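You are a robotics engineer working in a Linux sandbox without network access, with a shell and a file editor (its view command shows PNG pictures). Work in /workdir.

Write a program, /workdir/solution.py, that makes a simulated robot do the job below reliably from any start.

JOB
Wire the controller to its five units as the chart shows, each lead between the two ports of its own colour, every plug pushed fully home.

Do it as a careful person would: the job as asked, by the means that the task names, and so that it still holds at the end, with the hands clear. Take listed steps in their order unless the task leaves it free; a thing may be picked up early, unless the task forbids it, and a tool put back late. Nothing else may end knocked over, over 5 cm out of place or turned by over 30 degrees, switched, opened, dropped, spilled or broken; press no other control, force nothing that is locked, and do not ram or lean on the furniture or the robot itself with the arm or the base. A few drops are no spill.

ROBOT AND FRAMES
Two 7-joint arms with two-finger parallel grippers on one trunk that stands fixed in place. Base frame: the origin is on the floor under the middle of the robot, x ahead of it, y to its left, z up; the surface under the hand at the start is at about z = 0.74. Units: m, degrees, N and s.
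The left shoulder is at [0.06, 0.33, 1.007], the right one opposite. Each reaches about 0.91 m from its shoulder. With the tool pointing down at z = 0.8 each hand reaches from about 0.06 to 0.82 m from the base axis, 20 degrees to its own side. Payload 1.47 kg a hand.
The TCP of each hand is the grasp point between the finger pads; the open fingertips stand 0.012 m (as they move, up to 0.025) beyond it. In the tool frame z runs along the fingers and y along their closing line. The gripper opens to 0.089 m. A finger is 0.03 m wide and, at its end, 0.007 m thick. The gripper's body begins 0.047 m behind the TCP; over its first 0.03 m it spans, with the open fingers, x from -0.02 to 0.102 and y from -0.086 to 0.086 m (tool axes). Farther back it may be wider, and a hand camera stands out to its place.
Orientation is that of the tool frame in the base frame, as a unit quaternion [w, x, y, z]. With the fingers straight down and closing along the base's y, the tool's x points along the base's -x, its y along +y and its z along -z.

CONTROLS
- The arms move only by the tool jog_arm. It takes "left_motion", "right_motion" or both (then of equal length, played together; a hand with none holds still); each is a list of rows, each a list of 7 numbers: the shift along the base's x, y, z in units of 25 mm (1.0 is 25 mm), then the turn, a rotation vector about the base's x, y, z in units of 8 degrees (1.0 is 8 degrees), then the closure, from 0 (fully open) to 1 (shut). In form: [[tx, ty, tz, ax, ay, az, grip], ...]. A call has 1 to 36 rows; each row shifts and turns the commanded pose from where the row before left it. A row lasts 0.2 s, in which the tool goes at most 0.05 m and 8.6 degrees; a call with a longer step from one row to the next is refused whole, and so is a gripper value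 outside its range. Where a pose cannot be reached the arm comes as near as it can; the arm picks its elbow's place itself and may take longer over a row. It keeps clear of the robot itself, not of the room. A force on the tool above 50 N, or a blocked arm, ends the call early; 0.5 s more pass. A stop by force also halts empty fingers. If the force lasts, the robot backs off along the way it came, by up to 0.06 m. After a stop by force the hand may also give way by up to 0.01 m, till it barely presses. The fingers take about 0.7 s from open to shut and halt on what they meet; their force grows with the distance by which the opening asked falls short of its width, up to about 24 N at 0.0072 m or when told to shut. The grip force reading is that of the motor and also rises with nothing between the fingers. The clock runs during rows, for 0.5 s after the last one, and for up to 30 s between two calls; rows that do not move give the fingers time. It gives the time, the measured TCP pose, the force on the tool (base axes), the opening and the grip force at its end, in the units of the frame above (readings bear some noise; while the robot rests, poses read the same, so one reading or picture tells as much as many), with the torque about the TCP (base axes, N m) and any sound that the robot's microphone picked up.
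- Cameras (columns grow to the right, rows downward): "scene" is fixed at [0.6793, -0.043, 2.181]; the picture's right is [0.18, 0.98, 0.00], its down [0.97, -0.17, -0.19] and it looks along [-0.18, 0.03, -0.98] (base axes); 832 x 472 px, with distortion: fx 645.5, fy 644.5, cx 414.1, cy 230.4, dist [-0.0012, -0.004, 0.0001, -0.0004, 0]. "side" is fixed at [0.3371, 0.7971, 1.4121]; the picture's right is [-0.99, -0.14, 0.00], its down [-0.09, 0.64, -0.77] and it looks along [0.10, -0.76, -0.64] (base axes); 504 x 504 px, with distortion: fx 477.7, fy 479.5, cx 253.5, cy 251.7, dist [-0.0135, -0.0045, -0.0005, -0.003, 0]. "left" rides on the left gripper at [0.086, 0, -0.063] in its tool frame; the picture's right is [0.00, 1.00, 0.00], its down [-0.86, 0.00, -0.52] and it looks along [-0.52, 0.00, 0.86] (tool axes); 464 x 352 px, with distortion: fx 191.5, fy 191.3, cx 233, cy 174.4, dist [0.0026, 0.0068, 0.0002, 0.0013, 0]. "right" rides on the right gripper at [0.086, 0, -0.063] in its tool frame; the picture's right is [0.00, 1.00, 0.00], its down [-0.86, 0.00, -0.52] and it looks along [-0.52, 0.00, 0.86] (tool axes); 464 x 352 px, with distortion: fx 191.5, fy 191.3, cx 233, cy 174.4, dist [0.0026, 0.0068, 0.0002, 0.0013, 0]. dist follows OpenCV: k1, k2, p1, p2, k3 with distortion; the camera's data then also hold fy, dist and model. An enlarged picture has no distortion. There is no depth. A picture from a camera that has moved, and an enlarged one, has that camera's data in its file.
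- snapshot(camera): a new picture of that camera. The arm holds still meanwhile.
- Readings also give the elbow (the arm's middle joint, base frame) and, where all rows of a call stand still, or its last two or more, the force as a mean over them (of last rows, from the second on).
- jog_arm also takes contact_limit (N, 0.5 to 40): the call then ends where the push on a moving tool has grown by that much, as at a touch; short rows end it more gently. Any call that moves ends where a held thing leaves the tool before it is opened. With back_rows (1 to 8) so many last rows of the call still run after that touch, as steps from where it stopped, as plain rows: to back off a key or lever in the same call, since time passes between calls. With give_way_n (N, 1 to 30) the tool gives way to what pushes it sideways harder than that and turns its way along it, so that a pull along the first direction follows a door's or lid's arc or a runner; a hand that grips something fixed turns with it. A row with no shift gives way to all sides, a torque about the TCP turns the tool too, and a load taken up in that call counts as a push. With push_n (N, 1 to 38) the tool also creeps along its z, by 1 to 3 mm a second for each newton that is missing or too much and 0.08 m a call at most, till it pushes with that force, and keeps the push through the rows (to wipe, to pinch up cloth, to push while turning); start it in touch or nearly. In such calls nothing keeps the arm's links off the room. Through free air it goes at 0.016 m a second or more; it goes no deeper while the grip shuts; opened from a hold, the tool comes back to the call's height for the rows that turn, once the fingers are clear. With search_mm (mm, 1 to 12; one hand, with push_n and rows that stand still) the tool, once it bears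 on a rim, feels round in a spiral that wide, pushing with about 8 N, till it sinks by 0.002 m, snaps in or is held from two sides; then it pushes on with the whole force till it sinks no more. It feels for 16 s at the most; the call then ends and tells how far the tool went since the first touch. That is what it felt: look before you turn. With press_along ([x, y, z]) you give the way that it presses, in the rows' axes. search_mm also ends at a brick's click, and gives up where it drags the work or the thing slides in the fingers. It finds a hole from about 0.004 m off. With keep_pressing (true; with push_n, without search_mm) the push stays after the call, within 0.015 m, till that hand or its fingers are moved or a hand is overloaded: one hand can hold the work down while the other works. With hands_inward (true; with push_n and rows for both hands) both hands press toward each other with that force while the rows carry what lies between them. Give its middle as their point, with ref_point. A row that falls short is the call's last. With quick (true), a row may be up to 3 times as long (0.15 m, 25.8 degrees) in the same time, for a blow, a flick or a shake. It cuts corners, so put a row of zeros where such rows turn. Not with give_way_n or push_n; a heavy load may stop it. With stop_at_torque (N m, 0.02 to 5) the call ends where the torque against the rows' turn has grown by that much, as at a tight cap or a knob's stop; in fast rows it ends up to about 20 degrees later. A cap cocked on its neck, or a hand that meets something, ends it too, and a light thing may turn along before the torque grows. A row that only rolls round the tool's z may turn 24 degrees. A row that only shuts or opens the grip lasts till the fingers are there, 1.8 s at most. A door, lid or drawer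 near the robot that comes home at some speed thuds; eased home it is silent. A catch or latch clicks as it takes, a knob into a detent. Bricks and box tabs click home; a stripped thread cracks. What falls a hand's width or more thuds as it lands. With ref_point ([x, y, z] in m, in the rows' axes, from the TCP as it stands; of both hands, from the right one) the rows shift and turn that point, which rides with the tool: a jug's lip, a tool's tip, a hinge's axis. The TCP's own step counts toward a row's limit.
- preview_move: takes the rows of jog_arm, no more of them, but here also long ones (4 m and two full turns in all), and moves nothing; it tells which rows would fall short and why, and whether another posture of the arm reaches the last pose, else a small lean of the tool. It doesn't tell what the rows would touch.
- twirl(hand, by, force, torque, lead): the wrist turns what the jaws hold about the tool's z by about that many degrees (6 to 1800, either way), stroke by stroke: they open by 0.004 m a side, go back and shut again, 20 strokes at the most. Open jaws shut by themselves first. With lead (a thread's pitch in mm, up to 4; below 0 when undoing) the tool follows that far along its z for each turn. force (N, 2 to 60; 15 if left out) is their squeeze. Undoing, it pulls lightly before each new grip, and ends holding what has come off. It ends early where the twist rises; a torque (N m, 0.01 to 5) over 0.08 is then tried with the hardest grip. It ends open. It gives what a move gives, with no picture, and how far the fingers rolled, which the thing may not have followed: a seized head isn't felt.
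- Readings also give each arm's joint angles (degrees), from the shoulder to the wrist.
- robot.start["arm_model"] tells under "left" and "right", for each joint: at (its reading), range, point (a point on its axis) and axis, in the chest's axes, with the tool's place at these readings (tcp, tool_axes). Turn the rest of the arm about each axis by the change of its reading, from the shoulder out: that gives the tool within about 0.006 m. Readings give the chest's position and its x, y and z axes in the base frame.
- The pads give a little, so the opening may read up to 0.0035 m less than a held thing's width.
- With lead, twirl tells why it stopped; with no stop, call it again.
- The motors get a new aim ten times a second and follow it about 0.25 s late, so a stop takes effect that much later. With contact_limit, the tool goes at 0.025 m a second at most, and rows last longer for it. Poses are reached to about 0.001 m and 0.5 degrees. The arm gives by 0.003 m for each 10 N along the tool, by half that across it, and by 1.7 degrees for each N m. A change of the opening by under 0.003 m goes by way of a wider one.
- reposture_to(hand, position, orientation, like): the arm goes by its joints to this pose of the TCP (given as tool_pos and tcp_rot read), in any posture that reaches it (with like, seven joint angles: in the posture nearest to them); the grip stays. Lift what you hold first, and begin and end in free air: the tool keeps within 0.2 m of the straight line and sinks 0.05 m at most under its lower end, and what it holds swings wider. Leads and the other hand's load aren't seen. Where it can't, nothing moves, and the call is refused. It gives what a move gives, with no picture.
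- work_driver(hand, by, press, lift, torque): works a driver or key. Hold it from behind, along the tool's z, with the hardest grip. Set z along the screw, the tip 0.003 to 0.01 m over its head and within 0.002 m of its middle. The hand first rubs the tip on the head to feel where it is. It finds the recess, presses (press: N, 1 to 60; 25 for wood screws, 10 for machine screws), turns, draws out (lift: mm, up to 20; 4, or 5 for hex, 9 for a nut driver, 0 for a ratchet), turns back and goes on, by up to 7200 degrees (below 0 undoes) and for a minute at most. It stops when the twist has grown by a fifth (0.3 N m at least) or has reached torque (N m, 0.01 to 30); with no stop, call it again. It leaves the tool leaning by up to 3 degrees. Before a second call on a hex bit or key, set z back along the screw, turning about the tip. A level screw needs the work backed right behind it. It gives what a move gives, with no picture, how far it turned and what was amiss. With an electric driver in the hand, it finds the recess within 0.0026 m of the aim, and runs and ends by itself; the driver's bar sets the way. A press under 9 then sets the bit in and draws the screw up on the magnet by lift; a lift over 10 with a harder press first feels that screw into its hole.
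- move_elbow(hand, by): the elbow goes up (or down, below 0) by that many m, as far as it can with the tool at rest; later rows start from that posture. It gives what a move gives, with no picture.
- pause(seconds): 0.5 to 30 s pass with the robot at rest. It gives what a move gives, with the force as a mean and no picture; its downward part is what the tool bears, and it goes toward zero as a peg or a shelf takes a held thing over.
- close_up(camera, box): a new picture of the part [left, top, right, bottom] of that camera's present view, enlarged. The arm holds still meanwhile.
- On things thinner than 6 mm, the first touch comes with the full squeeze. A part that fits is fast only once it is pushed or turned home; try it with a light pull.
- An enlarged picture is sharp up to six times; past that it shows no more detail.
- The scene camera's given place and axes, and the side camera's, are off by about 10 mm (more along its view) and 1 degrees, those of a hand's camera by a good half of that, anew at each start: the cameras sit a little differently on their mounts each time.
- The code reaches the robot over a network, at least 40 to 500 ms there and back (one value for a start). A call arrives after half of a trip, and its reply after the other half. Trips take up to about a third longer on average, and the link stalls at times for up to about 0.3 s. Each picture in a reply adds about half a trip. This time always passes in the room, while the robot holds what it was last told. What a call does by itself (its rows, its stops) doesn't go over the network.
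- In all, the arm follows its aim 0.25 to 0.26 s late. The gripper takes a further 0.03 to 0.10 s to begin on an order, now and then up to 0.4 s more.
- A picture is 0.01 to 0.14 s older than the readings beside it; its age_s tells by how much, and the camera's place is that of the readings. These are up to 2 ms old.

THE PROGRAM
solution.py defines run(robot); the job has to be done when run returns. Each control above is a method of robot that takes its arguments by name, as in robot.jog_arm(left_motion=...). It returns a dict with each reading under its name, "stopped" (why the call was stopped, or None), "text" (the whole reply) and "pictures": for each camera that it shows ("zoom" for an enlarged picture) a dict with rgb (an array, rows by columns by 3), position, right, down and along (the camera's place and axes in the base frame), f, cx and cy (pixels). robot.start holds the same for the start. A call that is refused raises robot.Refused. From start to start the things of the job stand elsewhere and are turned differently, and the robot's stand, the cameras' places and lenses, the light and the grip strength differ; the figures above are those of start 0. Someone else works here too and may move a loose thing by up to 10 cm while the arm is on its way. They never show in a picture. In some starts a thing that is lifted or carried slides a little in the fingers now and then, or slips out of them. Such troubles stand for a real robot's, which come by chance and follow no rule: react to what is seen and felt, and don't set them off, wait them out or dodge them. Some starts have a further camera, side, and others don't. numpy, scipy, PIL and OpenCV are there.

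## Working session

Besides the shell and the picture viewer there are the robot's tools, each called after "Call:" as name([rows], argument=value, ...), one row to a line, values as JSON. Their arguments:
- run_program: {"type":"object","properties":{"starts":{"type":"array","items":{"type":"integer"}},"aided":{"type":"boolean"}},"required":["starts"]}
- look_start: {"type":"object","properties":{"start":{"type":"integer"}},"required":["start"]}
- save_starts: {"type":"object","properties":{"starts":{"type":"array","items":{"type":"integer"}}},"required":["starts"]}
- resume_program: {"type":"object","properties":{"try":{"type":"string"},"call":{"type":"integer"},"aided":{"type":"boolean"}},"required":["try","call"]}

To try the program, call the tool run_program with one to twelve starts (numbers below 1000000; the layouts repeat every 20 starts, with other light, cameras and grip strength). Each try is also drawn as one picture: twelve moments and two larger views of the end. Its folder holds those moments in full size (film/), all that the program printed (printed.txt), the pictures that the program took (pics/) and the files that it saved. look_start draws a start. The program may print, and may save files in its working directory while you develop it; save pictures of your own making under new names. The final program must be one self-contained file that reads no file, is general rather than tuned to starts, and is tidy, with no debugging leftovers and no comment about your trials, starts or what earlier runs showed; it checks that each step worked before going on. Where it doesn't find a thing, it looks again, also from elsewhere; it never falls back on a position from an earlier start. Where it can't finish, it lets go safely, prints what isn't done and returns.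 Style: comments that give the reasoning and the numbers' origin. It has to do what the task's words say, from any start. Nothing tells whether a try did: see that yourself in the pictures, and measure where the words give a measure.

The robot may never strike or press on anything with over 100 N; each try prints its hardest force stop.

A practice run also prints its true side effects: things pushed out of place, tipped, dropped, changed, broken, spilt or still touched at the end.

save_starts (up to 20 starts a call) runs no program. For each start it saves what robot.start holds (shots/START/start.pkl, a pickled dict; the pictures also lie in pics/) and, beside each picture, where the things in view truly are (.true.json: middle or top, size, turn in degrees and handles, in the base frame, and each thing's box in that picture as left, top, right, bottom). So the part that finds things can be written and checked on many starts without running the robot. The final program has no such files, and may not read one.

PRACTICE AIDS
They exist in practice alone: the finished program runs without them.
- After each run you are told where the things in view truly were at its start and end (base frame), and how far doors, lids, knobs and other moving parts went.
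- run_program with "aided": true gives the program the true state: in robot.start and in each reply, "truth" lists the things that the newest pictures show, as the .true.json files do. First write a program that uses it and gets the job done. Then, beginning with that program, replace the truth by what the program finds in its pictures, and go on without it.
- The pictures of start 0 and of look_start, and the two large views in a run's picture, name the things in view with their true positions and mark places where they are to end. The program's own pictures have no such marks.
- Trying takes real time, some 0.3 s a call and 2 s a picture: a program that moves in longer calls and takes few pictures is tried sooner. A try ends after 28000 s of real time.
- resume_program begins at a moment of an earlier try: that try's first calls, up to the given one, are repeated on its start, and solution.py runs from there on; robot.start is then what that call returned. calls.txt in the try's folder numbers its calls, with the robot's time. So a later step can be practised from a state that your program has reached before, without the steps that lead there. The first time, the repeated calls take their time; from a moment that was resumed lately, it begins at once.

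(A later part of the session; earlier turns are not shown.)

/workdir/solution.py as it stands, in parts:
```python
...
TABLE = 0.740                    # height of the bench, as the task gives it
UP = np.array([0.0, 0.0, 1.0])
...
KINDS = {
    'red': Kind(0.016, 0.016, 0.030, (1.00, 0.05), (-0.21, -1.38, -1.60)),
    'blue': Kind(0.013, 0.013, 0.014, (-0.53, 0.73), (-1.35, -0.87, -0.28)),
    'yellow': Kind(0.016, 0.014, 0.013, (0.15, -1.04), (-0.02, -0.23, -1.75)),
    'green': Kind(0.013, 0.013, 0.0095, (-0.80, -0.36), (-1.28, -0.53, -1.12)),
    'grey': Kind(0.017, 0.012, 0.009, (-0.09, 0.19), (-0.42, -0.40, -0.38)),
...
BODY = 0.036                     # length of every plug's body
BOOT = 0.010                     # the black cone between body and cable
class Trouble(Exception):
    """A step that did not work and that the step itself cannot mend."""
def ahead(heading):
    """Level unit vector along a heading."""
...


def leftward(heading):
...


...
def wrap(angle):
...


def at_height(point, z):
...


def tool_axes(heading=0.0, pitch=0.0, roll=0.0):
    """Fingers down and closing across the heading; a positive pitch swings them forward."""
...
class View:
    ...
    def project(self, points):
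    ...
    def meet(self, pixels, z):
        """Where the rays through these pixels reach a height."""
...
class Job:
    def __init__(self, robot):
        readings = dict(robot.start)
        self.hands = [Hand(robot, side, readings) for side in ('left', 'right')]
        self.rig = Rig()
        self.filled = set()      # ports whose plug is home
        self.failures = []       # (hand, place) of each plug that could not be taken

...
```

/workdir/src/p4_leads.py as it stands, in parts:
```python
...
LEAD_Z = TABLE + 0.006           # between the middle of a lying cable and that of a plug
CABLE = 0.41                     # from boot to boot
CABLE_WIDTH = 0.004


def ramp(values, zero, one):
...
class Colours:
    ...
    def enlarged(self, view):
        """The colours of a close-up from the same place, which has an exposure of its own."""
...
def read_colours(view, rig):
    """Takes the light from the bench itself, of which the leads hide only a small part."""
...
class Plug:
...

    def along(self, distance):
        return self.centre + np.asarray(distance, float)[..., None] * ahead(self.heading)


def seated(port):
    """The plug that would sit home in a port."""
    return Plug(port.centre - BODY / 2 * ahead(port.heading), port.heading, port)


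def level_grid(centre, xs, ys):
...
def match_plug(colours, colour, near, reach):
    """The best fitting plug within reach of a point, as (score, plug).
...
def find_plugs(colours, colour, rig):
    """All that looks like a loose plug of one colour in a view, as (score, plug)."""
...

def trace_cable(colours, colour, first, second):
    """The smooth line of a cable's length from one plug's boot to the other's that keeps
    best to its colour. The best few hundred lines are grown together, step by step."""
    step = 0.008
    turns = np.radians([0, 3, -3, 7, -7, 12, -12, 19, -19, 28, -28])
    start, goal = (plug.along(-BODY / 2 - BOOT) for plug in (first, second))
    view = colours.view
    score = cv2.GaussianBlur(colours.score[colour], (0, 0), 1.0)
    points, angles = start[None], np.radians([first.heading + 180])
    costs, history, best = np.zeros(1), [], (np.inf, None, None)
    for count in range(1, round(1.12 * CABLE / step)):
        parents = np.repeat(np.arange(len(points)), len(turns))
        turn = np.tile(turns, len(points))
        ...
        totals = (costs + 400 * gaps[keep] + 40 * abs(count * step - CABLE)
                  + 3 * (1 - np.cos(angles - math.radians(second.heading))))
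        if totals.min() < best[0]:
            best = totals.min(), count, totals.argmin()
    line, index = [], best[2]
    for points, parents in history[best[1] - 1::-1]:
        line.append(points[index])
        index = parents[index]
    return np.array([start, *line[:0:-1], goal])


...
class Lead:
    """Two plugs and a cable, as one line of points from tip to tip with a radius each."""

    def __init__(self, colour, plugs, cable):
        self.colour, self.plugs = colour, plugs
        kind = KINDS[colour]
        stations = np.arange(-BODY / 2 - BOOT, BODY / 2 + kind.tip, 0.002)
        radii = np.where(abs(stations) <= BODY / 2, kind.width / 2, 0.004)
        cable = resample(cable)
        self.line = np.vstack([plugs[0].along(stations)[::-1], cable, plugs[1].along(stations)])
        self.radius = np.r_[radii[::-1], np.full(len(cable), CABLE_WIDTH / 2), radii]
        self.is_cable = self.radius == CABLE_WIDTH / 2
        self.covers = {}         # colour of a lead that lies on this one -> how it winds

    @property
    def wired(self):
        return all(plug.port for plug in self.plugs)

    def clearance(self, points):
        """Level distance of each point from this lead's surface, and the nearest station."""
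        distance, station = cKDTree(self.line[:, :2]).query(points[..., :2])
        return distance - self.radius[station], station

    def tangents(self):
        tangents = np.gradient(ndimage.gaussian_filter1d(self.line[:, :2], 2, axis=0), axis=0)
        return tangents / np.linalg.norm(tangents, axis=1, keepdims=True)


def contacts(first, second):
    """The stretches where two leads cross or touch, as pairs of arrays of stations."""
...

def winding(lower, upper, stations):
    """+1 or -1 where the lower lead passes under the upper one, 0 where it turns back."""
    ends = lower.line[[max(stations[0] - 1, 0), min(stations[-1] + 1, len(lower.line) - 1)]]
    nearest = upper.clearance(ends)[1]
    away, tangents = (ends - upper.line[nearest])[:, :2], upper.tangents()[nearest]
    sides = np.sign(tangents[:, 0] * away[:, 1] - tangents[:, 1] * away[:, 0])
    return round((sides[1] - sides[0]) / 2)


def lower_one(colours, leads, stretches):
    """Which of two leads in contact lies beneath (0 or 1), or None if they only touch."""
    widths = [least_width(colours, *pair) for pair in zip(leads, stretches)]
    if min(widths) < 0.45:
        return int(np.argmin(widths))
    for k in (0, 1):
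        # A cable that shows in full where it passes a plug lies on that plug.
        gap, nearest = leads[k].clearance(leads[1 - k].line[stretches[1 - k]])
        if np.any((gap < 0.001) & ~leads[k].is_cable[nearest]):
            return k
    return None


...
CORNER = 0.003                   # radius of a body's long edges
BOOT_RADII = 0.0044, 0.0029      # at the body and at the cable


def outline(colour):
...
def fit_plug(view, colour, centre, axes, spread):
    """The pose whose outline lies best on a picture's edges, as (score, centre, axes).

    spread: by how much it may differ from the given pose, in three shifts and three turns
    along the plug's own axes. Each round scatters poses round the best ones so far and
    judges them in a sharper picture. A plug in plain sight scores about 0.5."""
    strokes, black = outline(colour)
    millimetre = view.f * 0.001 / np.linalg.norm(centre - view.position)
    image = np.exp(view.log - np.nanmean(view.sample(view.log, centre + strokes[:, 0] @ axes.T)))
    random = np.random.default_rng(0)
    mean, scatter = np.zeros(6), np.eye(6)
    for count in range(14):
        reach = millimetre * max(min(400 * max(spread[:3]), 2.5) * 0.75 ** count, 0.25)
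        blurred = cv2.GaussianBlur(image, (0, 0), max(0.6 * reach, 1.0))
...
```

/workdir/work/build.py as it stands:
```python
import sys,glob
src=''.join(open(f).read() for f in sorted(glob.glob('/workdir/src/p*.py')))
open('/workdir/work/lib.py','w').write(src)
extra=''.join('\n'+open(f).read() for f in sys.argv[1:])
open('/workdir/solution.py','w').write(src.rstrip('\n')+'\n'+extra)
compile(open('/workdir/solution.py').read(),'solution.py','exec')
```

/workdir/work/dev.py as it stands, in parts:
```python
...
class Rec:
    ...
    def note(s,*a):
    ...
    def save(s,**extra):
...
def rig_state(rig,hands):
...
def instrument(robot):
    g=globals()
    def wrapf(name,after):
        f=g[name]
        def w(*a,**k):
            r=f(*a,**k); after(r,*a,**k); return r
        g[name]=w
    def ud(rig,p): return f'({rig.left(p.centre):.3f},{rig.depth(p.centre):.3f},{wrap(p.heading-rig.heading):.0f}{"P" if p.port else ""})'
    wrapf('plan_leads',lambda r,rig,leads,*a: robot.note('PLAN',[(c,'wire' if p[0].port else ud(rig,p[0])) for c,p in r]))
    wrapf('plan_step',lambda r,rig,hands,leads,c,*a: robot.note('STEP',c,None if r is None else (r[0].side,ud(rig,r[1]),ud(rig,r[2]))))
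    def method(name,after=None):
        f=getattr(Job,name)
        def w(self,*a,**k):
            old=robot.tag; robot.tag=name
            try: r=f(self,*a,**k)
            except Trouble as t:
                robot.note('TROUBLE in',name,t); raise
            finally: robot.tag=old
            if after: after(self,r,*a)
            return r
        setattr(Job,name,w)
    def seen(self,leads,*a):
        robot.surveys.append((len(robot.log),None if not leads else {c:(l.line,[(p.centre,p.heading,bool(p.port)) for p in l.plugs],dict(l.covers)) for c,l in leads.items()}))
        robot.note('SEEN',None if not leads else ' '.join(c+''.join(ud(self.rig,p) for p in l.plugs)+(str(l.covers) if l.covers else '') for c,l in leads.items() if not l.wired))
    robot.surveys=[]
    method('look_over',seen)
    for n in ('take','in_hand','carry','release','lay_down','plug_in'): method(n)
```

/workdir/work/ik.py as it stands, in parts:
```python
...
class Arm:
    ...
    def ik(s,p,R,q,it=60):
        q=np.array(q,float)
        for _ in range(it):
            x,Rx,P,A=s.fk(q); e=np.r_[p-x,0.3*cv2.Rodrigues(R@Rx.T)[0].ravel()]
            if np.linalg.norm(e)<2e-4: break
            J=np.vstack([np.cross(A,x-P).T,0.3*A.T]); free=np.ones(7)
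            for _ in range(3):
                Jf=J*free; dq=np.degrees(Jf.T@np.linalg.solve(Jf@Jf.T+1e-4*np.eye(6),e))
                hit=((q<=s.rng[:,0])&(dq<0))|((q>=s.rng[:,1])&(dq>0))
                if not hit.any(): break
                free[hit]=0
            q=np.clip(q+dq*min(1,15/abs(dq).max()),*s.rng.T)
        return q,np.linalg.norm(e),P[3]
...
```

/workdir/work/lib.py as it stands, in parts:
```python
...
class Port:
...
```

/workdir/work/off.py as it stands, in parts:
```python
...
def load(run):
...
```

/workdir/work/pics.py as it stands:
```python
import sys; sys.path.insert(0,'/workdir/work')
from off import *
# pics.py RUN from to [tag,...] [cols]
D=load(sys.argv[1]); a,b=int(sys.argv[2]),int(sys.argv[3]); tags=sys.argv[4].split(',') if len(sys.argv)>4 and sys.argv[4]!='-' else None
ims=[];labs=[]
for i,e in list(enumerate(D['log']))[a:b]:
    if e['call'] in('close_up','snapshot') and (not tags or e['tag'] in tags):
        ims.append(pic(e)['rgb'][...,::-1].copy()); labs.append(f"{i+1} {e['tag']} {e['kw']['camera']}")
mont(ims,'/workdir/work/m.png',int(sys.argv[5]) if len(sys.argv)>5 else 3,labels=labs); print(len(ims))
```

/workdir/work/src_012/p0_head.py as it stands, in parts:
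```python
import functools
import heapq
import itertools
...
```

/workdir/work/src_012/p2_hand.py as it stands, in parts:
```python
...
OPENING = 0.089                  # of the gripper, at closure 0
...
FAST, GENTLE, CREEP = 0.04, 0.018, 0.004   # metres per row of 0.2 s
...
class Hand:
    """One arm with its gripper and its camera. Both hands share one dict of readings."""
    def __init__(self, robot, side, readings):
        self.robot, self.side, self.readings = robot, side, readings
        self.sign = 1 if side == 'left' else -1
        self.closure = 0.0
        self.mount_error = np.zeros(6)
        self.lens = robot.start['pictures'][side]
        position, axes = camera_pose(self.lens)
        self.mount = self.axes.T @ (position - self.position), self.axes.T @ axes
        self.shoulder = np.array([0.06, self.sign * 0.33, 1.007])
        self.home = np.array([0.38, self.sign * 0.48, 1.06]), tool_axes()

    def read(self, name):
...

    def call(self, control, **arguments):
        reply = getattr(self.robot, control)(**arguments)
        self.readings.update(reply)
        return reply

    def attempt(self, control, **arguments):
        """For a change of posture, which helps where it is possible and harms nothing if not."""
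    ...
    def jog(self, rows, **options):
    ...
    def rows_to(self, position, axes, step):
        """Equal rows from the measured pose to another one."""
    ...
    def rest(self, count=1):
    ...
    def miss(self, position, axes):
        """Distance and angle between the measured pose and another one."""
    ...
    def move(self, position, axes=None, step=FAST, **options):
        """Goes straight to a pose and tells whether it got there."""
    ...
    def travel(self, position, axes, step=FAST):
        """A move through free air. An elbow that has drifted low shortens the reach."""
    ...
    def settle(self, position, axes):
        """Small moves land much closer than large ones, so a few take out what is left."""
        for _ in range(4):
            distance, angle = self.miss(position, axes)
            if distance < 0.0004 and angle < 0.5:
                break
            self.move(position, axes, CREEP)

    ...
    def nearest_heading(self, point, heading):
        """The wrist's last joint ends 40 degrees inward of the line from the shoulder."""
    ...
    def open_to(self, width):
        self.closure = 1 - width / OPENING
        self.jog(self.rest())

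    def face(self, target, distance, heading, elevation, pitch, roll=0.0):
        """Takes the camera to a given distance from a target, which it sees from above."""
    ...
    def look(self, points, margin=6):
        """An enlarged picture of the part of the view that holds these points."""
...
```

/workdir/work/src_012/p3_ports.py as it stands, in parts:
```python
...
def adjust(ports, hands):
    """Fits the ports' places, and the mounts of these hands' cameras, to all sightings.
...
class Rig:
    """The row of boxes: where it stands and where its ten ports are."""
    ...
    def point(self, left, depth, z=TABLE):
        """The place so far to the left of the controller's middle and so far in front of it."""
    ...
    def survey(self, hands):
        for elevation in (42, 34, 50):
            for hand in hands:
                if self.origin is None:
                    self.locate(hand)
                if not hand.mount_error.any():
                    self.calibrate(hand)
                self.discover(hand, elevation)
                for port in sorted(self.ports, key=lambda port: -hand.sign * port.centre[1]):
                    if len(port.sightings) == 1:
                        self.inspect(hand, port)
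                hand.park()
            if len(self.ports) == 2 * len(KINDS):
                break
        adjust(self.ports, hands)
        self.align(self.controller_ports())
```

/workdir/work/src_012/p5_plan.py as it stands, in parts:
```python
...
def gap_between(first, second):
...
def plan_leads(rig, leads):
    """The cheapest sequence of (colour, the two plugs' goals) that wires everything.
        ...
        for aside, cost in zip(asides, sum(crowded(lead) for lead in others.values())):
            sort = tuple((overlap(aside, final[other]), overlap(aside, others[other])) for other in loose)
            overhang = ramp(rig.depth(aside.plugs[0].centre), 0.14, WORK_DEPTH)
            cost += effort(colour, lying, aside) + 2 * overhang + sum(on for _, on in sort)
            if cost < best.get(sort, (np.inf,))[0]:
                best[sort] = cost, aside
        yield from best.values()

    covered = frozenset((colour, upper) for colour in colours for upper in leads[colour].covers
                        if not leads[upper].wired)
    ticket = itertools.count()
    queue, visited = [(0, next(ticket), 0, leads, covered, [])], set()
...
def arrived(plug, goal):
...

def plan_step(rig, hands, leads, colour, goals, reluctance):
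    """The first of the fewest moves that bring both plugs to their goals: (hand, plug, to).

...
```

```bash
cd /workdir && cat > src/p6_job.py <<'E'
# ---------------------------------------------------------------------------- the job

FINGER_REACH = 0.0254            # shut on a plug, the fingertips stand this far below the TCP
GRIP_Z = TABLE + FINGER_REACH + 0.0047   # so the tips just pass over a cable beside the plug
GRIP_BACK = 0.003                # behind the body's middle: the fingers end 6 mm off the face
CARRY_Z = TABLE + 0.115          # takes a held plug 0.04 m over those already plugged in
LOOK_Z = TABLE + 0.13            # from here the camera sees a plug beneath the fingertips
SPARE = 0.012                    # how much wider than a plug the fingers open
PUSH = 17                        # a plug snaps in at 13 N; at 22 N it slides in the fingers


@dataclass
class Hold:
    """A plug in a hand: its middle and its own axes, both in the tool frame."""
    colour: str
    centre: np.ndarray
    axes: np.ndarray

    def tool_pose(self, plug):
        axes = plug.axes @ self.axes.T
        return plug.centre - axes @ self.centre, axes

    def lean(self):
        """By how much the plug's nose is raised, and its left side, if the hand is upright."""
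        return np.degrees(np.arcsin(-self.axes[2, :2]))


class Job:
    def __init__(self, robot):
        readings = dict(robot.start)
        self.hands = [Hand(robot, side, readings) for side in ('left', 'right')]
        self.rig = Rig()
        self.filled = set()      # ports that hold their plug
        self.failures = []       # (hand, place) of each plug whose move went wrong
        self.lookouts = []       # (hand, pose, colours) of the latest look over the bench

    def other(self, hand):
        return self.hands[hand is self.hands[0]]

    def park(self):
        for hand in sorted(self.hands, key=lambda hand: hand.position[2]):
            hand.park()

    def unwired(self):
        return [colour for colour in KINDS if len(self.filled.intersection(self.rig.pair(colour))) < 2]

    # ------------------------------------------------------------------------ looking

    def lookout(self, hand, left, depth=0.17):
        """The pose from which the camera, 0.45 m up, sees the bench past the fingers."""
        axes = tool_axes(self.rig.heading, -22)
        return self.rig.point(left, depth, TABLE + 0.45) - axes @ hand.mount[0], axes

    def nearest_view(self, point):
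        return min((colours for _, _, colours in self.lookouts),
                   key=lambda colours: abs(self.rig.left(colours.view.position) - self.rig.left(point)))

    def look_over(self, shift, depth, least):
        """The leads whose two plugs show in three views from above."""
        rig = self.rig
        self.park()
        near, far = sorted(self.hands, key=lambda hand: -hand.sign * rig.origin[1])
        self.lookouts = []
        for hand, left in ((far, shift + far.sign * 0.3), (near, shift + near.sign * 0.3), (near, shift)):
            pose = self.lookout(hand, left, depth)
            if hand.miss(*pose)[0] > 0.012:
                hand.move(*pose)     # a pose that falls a little short serves as well
            view = hand.look(rig.point(left, depth + np.array([-0.18, 0.28])), margin=2)
            self.lookouts.append((hand, (hand.position, hand.axes), read_colours(view, rig)))
        leads = {}
        for colour in KINDS:
            plugs = self.choose_plugs(colour, least)
            if len(plugs) == 2:
                leads[colour] = trace_lead(self.nearest_view((plugs[0].centre + plugs[1].centre) / 2),
                                           colour, plugs)
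        return leads

    def choose_plugs(self, colour, least):
        """The two plugs of a colour: those in ports, then the best seen loose ones."""
        plugs = [seated(port) for port in self.rig.pair(colour) if port in self.filled]
        if len(plugs) == 2:
            return plugs
        found = []
        for _, _, colours in self.lookouts:
            # Seen at a slant, a plug in a port seems to lie on the bench further off.
            ghosts = [colours.view.meet(colours.view.project(plug.centre), LEAD_Z) for plug in plugs]
            for score, plug in find_plugs(colours, colour, self.rig):
                if score > least and all(np.linalg.norm(plug.centre - ghost) > 0.025 for ghost in ghosts):
                    slant = abs(self.rig.left(plug.centre) - self.rig.left(colours.view.position))
                    found.append((score - slant, plug))
        for _, plug in sorted(found, key=lambda item: -item[0]):
            if all(np.linalg.norm(plug.centre - other.centre) > 0.015 for other in plugs):
                plugs.append(plug)
        return plugs[:2]

    def find_leads(self):
        """Looks again from elsewhere while a lead is missing, then also for half hidden plugs.
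        A lead that stays hidden may well show once the others have been moved."""
        for shift, depth, least in ((0.0, 0.17, CLEAR_PLUG), (0.06, 0.10, CLEAR_PLUG),
                                    (-0.06, 0.21, FAINT_PLUG), (0.0, 0.14, FAINT_PLUG)):
            leads = self.look_over(shift, depth, least)
            if len(leads) == len(KINDS):
                break
        return leads

    def find_covers(self, leads):
        """Notes which lead lies on which, from an enlarged picture of each place where two meet."""
        for hand, pose, colours in self.lookouts[::-1]:
            # A cable in the air shifts from view to view, so both are traced in this one.
            traced = functools.cache(lambda lead: trace_lead(colours, lead.colour, lead.plugs))
            for pair in itertools.combinations(leads.values(), 2):
                if any(lead.wired for lead in pair) or gap_between(*pair) > 0.02:
                    continue
                seen = [traced(lead) for lead in pair]
                for stretches in contacts(*seen):
                    points = seen[0].line[stretches[0]]
                    if self.nearest_view(points.mean(0)) is colours:
                        hand.travel(*pose)
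                        k = lower_one(colours.enlarged(hand.look(points, margin=12)), seen, stretches)
                        if k is not None:
                            pair[k].covers.add(pair[1 - k].colour)

    def examine(self, hand, hold, slack):
        """Sees how the plug sits in the fingers, where it may have slid or never lain flat.

        It is expected within slack along its axis. A free fit is true to about 0.5 mm and
        half a degree, so it is believed only where it is clearly the better one."""
        centre, axes = hand.position + hand.axes @ hold.centre, hand.axes @ hold.axes
        box = [[along, 0, up] for along in (-0.034, 0.034) for up in (-0.012, 0.012)]
        view = hand.look(centre + np.array(box) @ axes.T)
        expected = fit_plug(view, hold.colour, centre, axes, [slack, 0.0005, 0.0002, 1, 0.4, 0.3])
        free = fit_plug(view, hold.colour, centre, axes, [0.005, 0.001, 0.004, 12, 12, 2])
        score, centre, axes = free if free[0] > 1.15 * expected[0] else expected
        if score < FITTING_PLUG:
            raise Trouble(f'the {hold.colour} plug does not sit between the fingers')
        hold.centre, hold.axes = (centre - hand.position) @ hand.axes, hand.axes.T @ axes

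    def gap(self, hand, port):
        """How far the plug in a port stands out of it; None if there is none in it."""
        home, tip = seated(port), KINDS[port.colour].tip
        for back, left in ((0.01, 0.0), (0.03, hand.sign * 0.03)):
            hand.travel(at_height(home.along(-back) + left * leftward(port.heading), LOOK_Z),
                        tool_axes(port.heading))
            view = hand.look(home.along([BODY / 2, -BODY / 2 - BOOT - tip]), margin=12)
            score, centre, _ = max((fit_plug(view, port.colour, home.along(-out), home.axes,
                                             [0.003, 0.0005, 0.0003, 2, 2, 2])
                                    for out in np.arange(0, tip, 0.008)), key=lambda fit: fit[0])
            if score > FITTING_PLUG:
                return (home.centre - centre) @ ahead(port.heading)
        return None

    # ------------------------------------------------------------------------ handling

    def take(self, hand, colour, plug):
        """Looks at a loose plug from close by, since it may have been moved, and grips it."""
        self.other(hand).park()
        hand.closure = 0.3
        hand.travel(at_height(plug.centre, LOOK_Z), tool_axes(hand.nearest_heading(plug.centre, plug.heading)))
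        around = np.array([-0.045, 0.045])
        colours = read_colours(hand.look(level_grid(plug.centre, around, around)), self.rig)
        score, plug = match_plug(colours, colour, plug.centre, 0.015)
        if score < FAINT_PLUG:
            raise Trouble(f'the {colour} plug is no longer where it was')
        return self.grip(hand, colour, plug)

    def grip(self, hand, colour, plug):
        """Grips a plug's body from above. Where the wrist cannot line up, the fingers turn it."""
        kind = KINDS[colour]
        plug, askew = Plug(plug.centre, hand.nearest_heading(plug.centre, plug.heading)), plug.heading
        askew = math.radians(abs(wrap(plug.heading - askew)))
        hold = Hold(colour, np.array([-GRIP_BACK, 0, GRIP_Z - TABLE - kind.height / 2]), tool_axes())
        position, axes = hold.tool_pose(plug)
        hand.open_to(kind.width + SPARE + BODY * math.sin(askew))
        for height, step in ((0.022, GENTLE), (0.0, CREEP)):
            if not hand.move(position + height * UP, axes, step, contact_limit=6):
                raise Trouble(f'the hand could not get down to the {colour} plug')
        hand.settle(position, axes)
        hand.open_to(0.0)
        if not hand.holds:
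            raise Trouble(f'the fingers missed the {colour} plug')
        hold.centre[2] += hand.position[2] - position[2]
        if kind.width - hand.width < 0.0012:     # else it lies on its side, as carry() will find
            self.examine(hand, hold, 0.002)
            roll = math.radians(abs(hold.lean()[1]))
            width = (kind.width - 2 * CORNER) * math.cos(roll) + (kind.height - 2 * CORNER) * math.sin(roll)
            if hand.width > width + 2 * CORNER + 0.001:
                hand.open_to(kind.width + SPARE)
                raise Trouble(f'something is pinched together with the {colour} plug')
        return hold

    def carry(self, hand, position, axes):
        """Up, over and down to a tool pose."""
        hand.travel(at_height(hand.position, CARRY_Z), hand.axes, GENTLE)
        hand.travel(at_height(position, CARRY_Z), axes, GENTLE)
        hand.travel(position, axes, GENTLE)
        if not hand.holds:
            raise Trouble('a plug slipped out of the fingers')

    def release(self, hand):
        if hand.closure > 0.95:
            hand.open_to(max(hand.width, 0.013) + SPARE)
        hand.move(at_height(hand.position, max(LOOK_Z, hand.position[2])), step=GENTLE)

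    def lay_down(self, hand, hold, target):
        kind, axes = KINDS[hold.colour], tool_axes(hand.nearest_heading(target.centre, target.heading))
        position = at_height(target.centre, TABLE + kind.height / 2) - axes @ hold.centre
        self.carry(hand, position + 0.012 * UP, axes)
        # A plug held on its side is let go 5 mm up, so that its cable can turn it back.
        if kind.width - hand.width < 0.0012:
            hand.move(position + 0.001 * UP, axes, CREEP, contact_limit=4)
        else:
            hand.move(position + (0.005 + (kind.width - kind.height) / 2) * UP, axes, CREEP, contact_limit=4)
        self.release(hand)

    def push(self, hand, hold, port):
        """Pushes a held plug along its port's axis and tells whether it went home."""
        way, home = ahead(port.heading), hold.tool_pose(seated(port))[0]
        snapped = False
        # The first push may end on the catch's resistance; the second one meets the bottom.
        for _ in range(2):
            # The arm gives by some 9 mm before it pushes hard enough.
            rows = hand.rows_to(hand.position + ((home - hand.position) @ way + 0.012) * way, hand.axes, 0.002)
            snapped |= 'snap' in str(hand.jog(rows, contact_limit=PUSH).get('heard'))
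            if not hand.holds:
                raise Trouble(f'the {hold.colour} plug slipped out of the fingers')
            if (home - hand.position) @ way > KINDS[hold.colour].tip - 0.002:
                return False     # it has met the rim
        return snapped or (home - hand.position) @ way < 0.001

    def plug_in(self, hand, hold, port):
        kind, way, home = KINDS[hold.colour], ahead(port.heading), seated(port)
        if kind.width - hand.width > 0.0012:
            raise Trouble(f'the {hold.colour} plug lay on its side')
        before = Plug(home.along(-kind.tip - 0.012), port.heading)
        self.carry(hand, *hold.tool_pose(before))
        for attempt in range(3):
            self.examine(hand, hold, 0.0003)
            # The hand leans so that the plug is level. Beyond these bounds it would touch the box.
            pitch, roll = hold.lean()
            if not (-16 < pitch < 8 and abs(roll) < 28 and hold.centre[0] < 0.0005):
                raise Trouble(f'the {hold.colour} plug sits too badly in the fingers')
            position, axes = hold.tool_pose(before)
            hand.move(position + 0.007 * way, axes, CREEP)
            hand.settle(position + 0.007 * way, axes)
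            if attempt:
                hand.move(position + 0.016 * way, axes, 0.001, contact_limit=3)
                hand.jog(hand.rest(10), push_n=14, search_mm=4, press_along=way.tolist())
            if self.push(hand, hold, port):
                self.release(hand)
                return
            # Straight back first, in case the tip is in the hole.
            hand.move(hand.position + ((position - hand.position) @ way) * way, step=CREEP)
        raise Trouble(f'the {hold.colour} plug does not go into its port')

    def secure(self, hand, port):
        """Notes whether a port holds its plug, and pushes one home that stands out."""
        self.other(hand).park()
        for _ in range(3):
            gap = self.gap(hand, port)
            if gap is None:
                self.filled.discard(port)
                return
            self.filled.add(port)
            if gap < 0.0009:     # the fit is true to 0.3 mm
                self.loose.discard(port)
                return
            self.loose.add(port)
            try:
                self.push(hand, self.grip(hand, port.colour, Plug(seated(port).along(-gap), port.heading)), port)
            except Trouble as trouble:
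                print(trouble)
            self.release(hand)

    def move_plug(self, hand, colour, plug, target):
        """One step of the plan. Tells whether it went as planned; the hand ends empty."""
        hold, done = None, True
        try:
            hold = self.take(hand, colour, plug)
            if target.port:
                self.plug_in(hand, hold, target.port)
            else:
                self.lay_down(hand, hold, target)
        except Trouble as trouble:
            print(trouble)
            done = False
            self.failures.append((hand, plug.centre))
            if hold and hand.holds:
                self.lay_down(hand, hold, plug)
            self.release(hand)
        if hold and target.port:
            self.secure(hand, target.port)
        return done

    # ------------------------------------------------------------------------ the whole

    def reluctance(self, hand, plug):
        """Dislike of a grip that the wrist cannot line up, or that has failed before."""
        askew = abs(wrap(hand.nearest_heading(plug.centre, plug.heading) - plug.heading))
        failed = sum(h is hand and np.linalg.norm(plug.centre - place) < 0.02 for h, place in self.failures)
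        return askew / 20 + 10 * (askew > 35) + 2 * failed

    def wire_all(self):
        """Moves one plug after each look over the bench, till every port is filled."""
        task, planned = None, None
        while self.unwired() and self.moves < MOVES_MOST:
            self.moves += 1
            leads = self.find_leads()
            tasks = [task]
            if task is None or outdated(task, planned, leads):
                self.find_covers(leads)
                tasks, planned = plan_leads(self.rig, leads), leads
            steps = ((task, plan_step(self.rig, self.hands, leads, *task, self.reluctance)) for task in tasks)
            task, step = next(((task, step) for task, step in steps if step), (None, None))
            if step is None and planned is leads:
                raise Trouble('no lead that is left can be seen and reached')
            if step is None or not self.move_plug(step[0], task[0], *step[1:]):
                task = None

    def work(self):
        self.park()
        self.rig.survey(self.hands)
        for hand in self.hands:
            hand.home = self.lookout(hand, hand.sign * 0.3)
        for _ in range(3):
            self.wire_all()
            # Work on later leads may have tugged at earlier ones, so all are looked at again.
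            for port in sorted(self.rig.ports, key=lambda port: port.centre[1]):
                self.secure(self.hands[int(port.centre[1] < 0)], port)
            if not self.unwired():
                break


def run(robot):
    job = Job(robot)
    try:
        job.work()
    except (Trouble, robot.Refused) as trouble:
        print(f'Giving up: {trouble}.')
        for hand in job.hands:
            job.release(hand)
    job.park()
    left = [colour for colour in KINDS
            if colour in job.unwired() or job.loose.intersection(job.rig.pair(colour))]
    print(f'Not done: the leads in {", ".join(left)}.' if left else 'All five leads are plugged in.')
E
python3 - <<'E'
def sub(p,*pairs):
    s=open(p).read()
    for a,b in pairs:
        assert s.count(a)==1,(p,a,s.count(a))
        s=s.replace(a,b)
    open(p,'w').write(s)
sub('/workdir/src/p6_job.py',
("""        self.failures = [] ""","""        self.loose = set()       # those of them whose plug would not go home
        self.moves = 0
        self.failures = [] """),
("""PUSH = 17 ""","""MOVES_MOST = 60                  # the job takes about 20 moves of a plug
PUSH = 17 """))
sub('/workdir/src/p4_leads.py',
("""CABLE_WIDTH = 0.004
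""","""CABLE_WIDTH = 0.004
CLEAR_PLUG, FAINT_PLUG = 1.1, 0.8   # least scores from match_plug
"""),
("""    def along(self, distance):""","""    @property
    def axes(self):
        return np.array([ahead(self.heading), leftward(self.heading), UP]).T

    def along(self, distance):"""),
("""        self.covers = {}         # colour of a lead that lies on this one -> how it winds
""","""        self.covers = set()      # colours of the leads that lie on this one
"""),
("def trace_cable(colours, colour, first, second):","def trace_lead(colours, colour, plugs):"),
("""    step = 0.008
""","""    first, second = plugs
    step = 0.008
"""),
("    return np.array([start, *line[:0:-1], goal])","    return Lead(colour, plugs, np.array([start, *line[:0:-1], goal]))"),
("""BOOT_RADII = 0.0044, 0.0029      # at the body and at the cable
""","""BOOT_RADII = 0.0044, 0.0029      # at the body and at the cable
FITTING_PLUG = 0.28              # fit_plug scores 0.4 or more on a plug, 0.1 on an empty port
"""),
(" A plug in plain sight scores about 0.5.\"\"\"","\"\"\""))
s=open('/workdir/src/p4_leads.py').read()
a=s.index('def winding('); b=s.index('def lower_one(')
open('/workdir/src/p4_leads.py','w').write(s[:a]+s[b:])
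sub('/workdir/src/p5_plan.py',
("""    covered = frozenset((colour, upper) for colour in colours for upper in leads[colour].covers
                        if not leads[upper].wired)
""","""    covered = frozenset((colour, upper) for colour in colours for upper in leads[colour].covers)
"""),
("""def plan_step(""","""def outdated(task, planned, leads):
    \"\"\"Whether a lead has got to its goals, or another one no longer lies as it did.\"\"\"
    colour, goals = task
    if planned.keys() != leads.keys():
        return True
    shifts = [min(np.linalg.norm(plug.centre - old.centre) for old in planned[other].plugs)
              for other in leads if other != colour for plug in leads[other].plugs]
    return (max(shifts, default=0) > 0.04
            or all(any(arrived(plug, goal) for plug in leads[colour].plugs) for goal in goals))


def plan_step("""))
sub('/workdir/src/p2_hand.py',
("""    def call(self, control""","""    @property
    def holds(self):
        \"\"\"Shut on a plug, of which the thinnest is 12 mm; a cable reads 1.5 mm.\"\"\"
        return self.closure == 1 and self.width > 0.009

    def call(self, control"""),
("""        for _ in range(4):
            distance, angle = self.miss(position, axes)
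            if distance < 0.0004 and angle < 0.5:""","""        for _ in range(3):
            distance, angle = self.miss(position, axes)
            if distance < 0.0008 and angle < 0.6:"""),
("""        self.closure = 1 - width / OPENING
        self.jog(self.rest())""","""        self.closure = 1 - width / OPENING
        self.jog(self.rest(2))"""))
sub('/workdir/src/p3_ports.py',
("""                break
        adjust(self.ports, hands)""","""                break
        else:
            raise Trouble(f'only {len(self.ports)} ports were found')
        adjust(self.ports, hands)"""))
E
python3 work/build.py && python3 -m pyflakes solution.py 2>/dev/null | head
```

```text
(no output)
```

```bash
cd /workdir && cat > work/sub.py <<'E'
def sub(p,*pairs):
    p='/workdir/'+p; s=open(p).read()
    for a,b in pairs:
        assert s.count(a)==1,(p,a,s.count(a))
        s=s.replace(a,b)
    open(p,'w').write(s)
E
cd work && python3 - <<'E'
from sub import sub
sub('src/p6_job.py',
("""                hand.open_to(kind.width + SPARE)
                raise""","""                raise"""),
("""            if hold and hand.holds:
                self.lay_down(hand, hold, plug)
""","""            if hold and hand.holds:
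                with contextlib.suppress(Trouble):
                    self.lay_down(hand, hold, plug)
"""))
sub('src/p0_head.py',("import functools\n","import contextlib\nimport functools\n"))
sub('work/dev.py',
("""    for n in ('take','in_hand','carry','release','lay_down','plug_in'): method(n)
""","""    for n in ('take','grip','carry','release','lay_down','plug_in','secure'): method(n)
    method('find_covers',lambda self,r,leads: robot.note('COVERS',{c:l.covers for c,l in leads.items() if l.covers}))
    def exam(self,r,hand,hold,slack):
        l=hold.lean(); robot.note('HOLD',hold.colour,(hold.centre*1e3).round(1),l.round(1),hand.width,np.round(robot.fits[-2:],2))
    method('examine',exam)
    method('gap',lambda self,r,hand,port: robot.note('GAP',port.colour,None if r is None else round(r*1e3,2),round(max(robot.fits[-math.ceil(KINDS[port.colour].tip/0.008):]),2)))
    def pushed(self,r,hand,hold,port):
        robot.note('PUSHED',hold.colour,r,((hand.position-hold.tool_pose(seated(port))[0])*1e3).round(1),hand.read('ft_force'),[e.get('heard') for e in robot.log[-2:]])
    method('push',pushed)
    robot.fits=[]
    wrapf('fit_plug',lambda r,*a: robot.fits.append(r[0]))
"""),
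("(str(l.covers) if l.covers else '')","''"),
("[(p.centre,p.heading,bool(p.port)) for p in l.plugs],dict(l.covers))","[(p.centre,p.heading,bool(p.port)) for p in l.plugs])"))
s=open('dev.py').read()
s+='''def restore(robot,run,side_pics=None):
    """job for a resumed try, from the rig that the earlier try measured"""
    st=RESUME['rig']
    class R: pass
    job=Job.__new__(Job); start=dict(robot.start); robot.start=dict(RESUME['start'],pictures={s:dict(p,rgb=np.zeros((352,464,3),np.uint8)) for s,p in RESUME['start']['pictures'].items()})
    job.__init__(robot); job.hands[0].readings.update(robot.pause(seconds=0.5))
    job.rig.origin=np.array(st['origin']); job.rig.heading=st['heading']; job.rig.ports=[Port(c,np.array(p),h) for c,p,h,n in st['ports']]
    for h in job.hands: h.mount_error=np.array(st['mounts'][h.side]); h.home=job.lookout(h,h.sign*0.3)
    return job
'''
open('dev.py','w').write(s)
open('mkresume.py','w').write('''import sys; sys.path.insert(0,'/workdir/work')
from off import *
run=sys.argv[1]; D=load(run); n=int(run.split('start')[1])
def plain(x):
    if isinstance(x,dict): return {k:plain(v) for k,v in x.items()}
    if isinstance(x,(list,tuple)): return [plain(v) for v in x]
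    if isinstance(x,(np.ndarray,np.generic)): return x.tolist()
    return x
S=D.get('start') or pickle.load(open(f'/workdir/shots/{n}/start.pkl','rb'))
st={k:v for k,v in S.items() if k.startswith(('left_','right_'))}
st['pictures']={s:{k:v for k,v in S['pictures'][s].items() if k in('position','right','down','along','f','cx','cy')} for s in('left','right')}
open('/workdir/work/resume.py','w').write('RESUME='+repr(plain(dict(rig=D['rig'],start=st)))+'\\n')
''')
open('e10.py','w').write('''def run(robot):
    robot=Rec(robot); instrument(robot); job=restore(robot,'')
    try:
        hand=job.hands[1]; port=job.rig.pair('grey')[0]; way=ahead(port.heading)
        job.filled={p for p in job.rig.pair('green')}
        hold=job.take(hand,'grey',Plug(job.rig.point(0.091,0.099,LEAD_Z),32))
        rel=Job.release; Job.release=lambda self,hand: None
        carry=Job.carry
        for dy,dz in ((0,0),(2,0),(0,-2),(3.2,0),(0,3.2),(-3,-3)):
            fake=Port('grey',port.centre+[0,dy/1e3,dz/1e3],port.heading); robot.note('OFFSET',dy,dz)
            try: job.plug_in(hand,hold,fake)
            except Trouble as t: pass
            hand.move(hand.position-0.03*way,step=CREEP)
            Job.carry=lambda self,hand,p,a: hand.move(p,a,CREEP)
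        job.examine(hand,hold,0.001)
        p,a=hold.tool_pose(Plug(seated(port).along(-0.015),port.heading)); hand.move(p,a,CREEP); hand.settle(p,a)
        hand.move(p+0.012*way,a,0.001,contact_limit=5)
        Job.release=rel; job.release(hand)
        job.secure(hand,port)
        for p in job.rig.ports[:0]+job.rig.pair('green')+job.rig.pair('grey')[1:]: job.secure(hand,p)
    except Exception: traceback.print_exc(file=robot.f); robot.f.flush(); print('EXC')
    robot.save(rig=rig_state(job.rig,job.hands),surveys=robot.surveys)
''')
E
python3 mkresume.py 012_start2 && cd .. && python3 work/build.py work/resume.py work/dev.py work/e10.py; sed -n 318,323p runs/012_start2/calls.txt | cut -c1-150
```

```text
318 504.0 s close_up
319 504.7 s close_up
320 506.1 s close_up
321 510.0 s jog_arm
322 510.1 s close_up
323 512.3 s jog_arm
```

Call:
resume_program(try="012_start2", call=320, aided=true)

```text
start 2: the program ran to its end; ended at 699 s after 115 calls; force stops 0; side effects: rig blue lead is still touched; picture: runs/013_start2/film.png
truly, at the start (base frame, m): red lead middle [0.419, 0.175, 0.743]; red plug middle [0.558, 0.222, 0.748], turned -92.0 degrees; red plug middle [0.554, 0.118, 0.748], turned -92.0 degrees; blue lead middle [0.377, -0.118, 0.743]; blue plug middle [0.517, -0.113, 0.746], turned -110.0 degrees; blue plug middle [0.481, -0.21, 0.746], turned -110.0 degrees; yellow lead middle [0.28, 0.261, 0.74]; yellow plug middle [0.418, 0.268, 0.747], turned -109.0 degrees; yellow plug middle [0.383, 0.169, 0.747], turned -109.0 degrees; green lead middle [0.4, -0.345, 0.743]; green plug middle [0.536, -0.334, 0.746], turned -108.0 degrees; green plug middle [0.504, -0.433, 0.746], turned -108.0 degrees; grey lead middle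 [0.365, -0.002, 0.743]; grey plug middle [0.492, 0.045, 0.746], turned -92.0 degrees; grey plug middle [0.489, -0.059, 0.746], turned -92.0 degrees
truly, at the end (base frame, m): red lead middle [0.419, 0.175, 0.743]; red plug middle [0.558, 0.222, 0.748], turned -92.0 degrees; red plug middle [0.554, 0.118, 0.748], turned -92.0 degrees; blue lead middle [0.231, -0.187, 0.72]; blue plug middle [0.355, -0.105, 0.747], turned -65.0 degrees; blue plug middle [0.348, -0.23, 0.747], turned -88.0 degrees; yellow lead middle [0.28, 0.261, 0.74]; yellow plug middle [0.418, 0.268, 0.747], turned -109.0 degrees; yellow plug middle [0.383, 0.169, 0.747], turned -109.0 degrees; green lead middle [0.486, -0.184, 0.759]; green plug middle [0.596, -0.058, 0.782], turned -90.0 degrees; green plug middle [0.596, -0.31, 0.782], turned -90.0 degrees; grey lead middle [0.438, -0.112, 0.757]; grey plug middle [0.596, -0.106, 0.781], turned -90.0 degrees; grey plug middle [0.517, -0.185, 0.746], turned -102.0 degrees; wiring chart middle [0.875, -0.123, 0.873], turned -90.0 degrees
```

```bash
cd /workdir && cat runs/013_start2/dev.txt | cut -c1-200; python3 - <<'E'
import sys; sys.path.insert(0,'work')
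from off import *
D=load('013_start2')
for i,e in enumerate(D['log']):
    if 'search_mm' in e['kw']: print(i,e['t'],e['right_tool_pos'],e['right_ft_force'],e.get('heard'),e['stopped'],[x[:300] for x in e['extra'] if 'joints' not in x and 'heard' not in x], {k:e[k] for k in e if not k.startswith(('left','right','chest')) and k not in('truth','extra','pictures','kw','call','tag','t','stopped')})
E
```

```text
[10 t=517.7] HOLD grey [-3.4  0.3 24.4] [ 0.3 -0.1] 0.017 [0.41 0.43]
[10 t=517.7] OFFSET 0 0
[14 t=525.6] HOLD grey [-3.6 -0.6 24.3] [0.4 0.4] 0.0171 [0.4  0.42]
[18 t=534.2] PUSHED grey True [-0.1  0.2 -0.1] [-1.1 -0.4  4. ] ['snap', None]
[19 t=536.7] OFFSET 2 0
[21 t=538.0] HOLD grey [-3.5 -0.6 24.4] [0.3 0.4] 0.0168 [0.41 0.42]
[27 t=548.6] PUSHED grey True [-0.3 -2.  -0.1] [-2.4 -3.1  1.4] [None, 'snap']
[28 t=551.1] OFFSET 0 -2
[30 t=552.6] HOLD grey [-3.3 -0.6 24.5] [0.4 0.3] 0.0168 [0.43 0.41]
[36 t=563.5] PUSHED grey True [-0.3 -0.1  1.4] [-1.5  0.   1.6] ['snap', None]
[37 t=566.0] OFFSET 3.2 0
[39 t=567.5] HOLD grey [-3.4 -0.4 24.4] [0.8 0.5] 0.0168 [0.41 0.42]
[42 t=573.6] PUSHED grey False [-9.3  1.3 -1.2] [-1.7 -1.3 -0.4] [None, None]
[44 t=575.1] HOLD grey [-3.3 -0.6 24.5] [1.  0.9] 0.0168 [0.42 0.42]
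[49 t=590.5] PUSHED grey True [ 1.1 -3.3  1.8] [-2.2 -1.   1.7] [None, None]
[50 t=593.0] OFFSET 0 3.2
[52 t=594.3] HOLD grey [-3.4 -0.6 24.5] [0.4 0.9] 0.017 [0.4  0.42]
[58 t=605.4] PUSHED grey True [ 0.  -0.3 -2.4] [ 0.7  0.  -3.9] ['snap', None]
[59 t=607.9] OFFSET -3 -3
[61 t=609.4] HOLD grey [-3.3 -0.4 24.7] [-0.4  0.9] 0.017 [0.4  0.41]
[65 t=616.6] PUSHED grey False [-9.1 -0.   0.7] [-1.8 -0.4 -0.1] [None, None]
[67 t=618.1] HOLD grey [-3.2 -0.5 24.8] [-0.7  1.1] 0.017 [0.43 0.43]
[73 t=633.1] PUSHED grey True [1.3 2.2 4.4] [-3.   1.2  0.8] [None, None]
[75 t=635.6] HOLD grey [-3.5 -0.2 24.7] [-0.6  1.2] 0.017 [0.42 0.42]
[83 t=649.1] GAP grey 8.71 0.44
[89 t=659.1] HOLD grey [-4.5 -0.4 26.4] [5.3 1. ] 0.0172 [0.35 0.49]
[91 t=664.6] PUSHED grey True [-2.8 -0.8 -1.7] [ 0.5  2.2 -0.8] ['snap', None]
[94 t=667.6] GAP grey 1.33 0.45
[102 t=679.4] HOLD grey [-1.3  0.3 24.4] [ 1.2 -0.2] 0.0172 [0.41 0.46]
[104 t=684.2] PUSHED grey False [-2.2  0.8  0.2] [-1.  -0.1  1.1] [None, None]
[107 t=687.2] GAP grey 0.82 0.45
[109 t=689.8] GAP green 0.57 0.51
[111 t=693.4] GAP green 0.71 0.53
[115 t=698.9] GAP grey None 0.11
46 586.7 [0.5945, -0.1054, 0.8082] [-1.1, -0.8, -0.5] snap stopped in row 10 (right hand): it sank and bears again, or is held from two sides; the commanded pose is now the measured one ['the right tool went since the first touch: [0.0102, -0.0028, 0.0013]', 'stopped in row 10 (right hand): it sank and bears again, or is held from two sides; the commanded pose is now the measured one'] {'the right tool went since the first touch': [0.0102, -0.0028, 0.0013], 'heard': 'snap', 'stopped in row 10 (right hand)': 'it sank and bears again, or is held from two sides; the commanded pose is now the measured one'}
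70 629.5 [0.5939, -0.1059, 0.8079] [-0.2, 0.2, -0.5] snap stopped in row 10 (right hand): it sank and bears again, or is held from two sides; the commanded pose is now the measured one ['the right tool went since the first touch: [0.01, 0.0016, 0.0047]', 'stopped in row 10 (right hand): it sank and bears again, or is held from two sides; the commanded pose is now the measured one'] {'the right tool went since the first touch': [0.01, 0.0016, 0.0047], 'heard': 'snap', 'stopped in row 10 (right hand)': 'it sank and bears again, or is held from two sides; the commanded pose is now the measured one'}
```

```bash
cd /workdir/work && python3 - <<'E'
from sub import sub
sub('src/p4_leads.py',
("""    \"\"\"The plug that would sit home in a port.\"\"\"
    return Plug(port.centre - BODY / 2 * ahead""","""    \"\"\"The plug that would sit home in a port, on a rim that stands 0.7 mm off the face.\"\"\"
    return Plug(port.centre - (BODY / 2 + 0.0007) * ahead"""))
sub('src/p2_hand.py',
("""        self.readings.update(reply)
""","""        self.readings.update(reply)
        heard = str(reply.get('heard'))
        self.latched = 'snap' in heard or self.latched and 'pop' not in heard
"""),
("""        self.closure = 0.0
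        self.mount_error""","""        self.closure = 0.0
        self.latched = False     # a plug snaps as it goes home and pops as it comes out
        self.mount_error"""))
sub('src/p6_job.py',
("""        snapped = False
""",""),
("""            snapped |= 'snap' in str(hand.jog(rows, contact_limit=PUSH).get('heard'))
""","""            hand.jog(rows, contact_limit=PUSH)
"""),
("return snapped or (home","return hand.latched or (home"),
("""        hand.open_to(0.0)
""","""        hand.open_to(0.0)
        hand.latched = False
"""),
("if gap < 0.0009:","if gap < 0.0008:"))
open('e11.py','w').write('''real_run=run
def run(robot):
    robot=Rec(robot); instrument(robot); jobs=[]; init=Job.__init__
    def keep(self,r): init(self,r); jobs.append(self)
    Job.__init__=keep
    out=[]
    globals()['print']=lambda *a,**k: (out.append(' '.join(map(str,a))) if 'file' not in k else __import__('builtins').print(*a,**k))
    try: real_run(robot)
    except Exception: traceback.print_exc(file=robot.f); robot.f.flush(); out.append('EXC')
    for o in out: robot.note('OUT',o)
    __import__('builtins').print(len(out),out[-1])
    job=jobs[0]
    robot.snapshot(camera='scene')
    st={k:v for k,v in robot.start.items() if k.startswith(('left_','right_'))}; st['pictures']={s:{k:v for k,v in p.items() if k!='rgb'} for s,p in robot.start['pictures'].items()}
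    robot.save(rig=rig_state(job.rig,job.hands),surveys=robot.surveys,start=st)
''')
E
cd .. && python3 work/build.py work/dev.py work/e11.py
```

```text
(no output)
```

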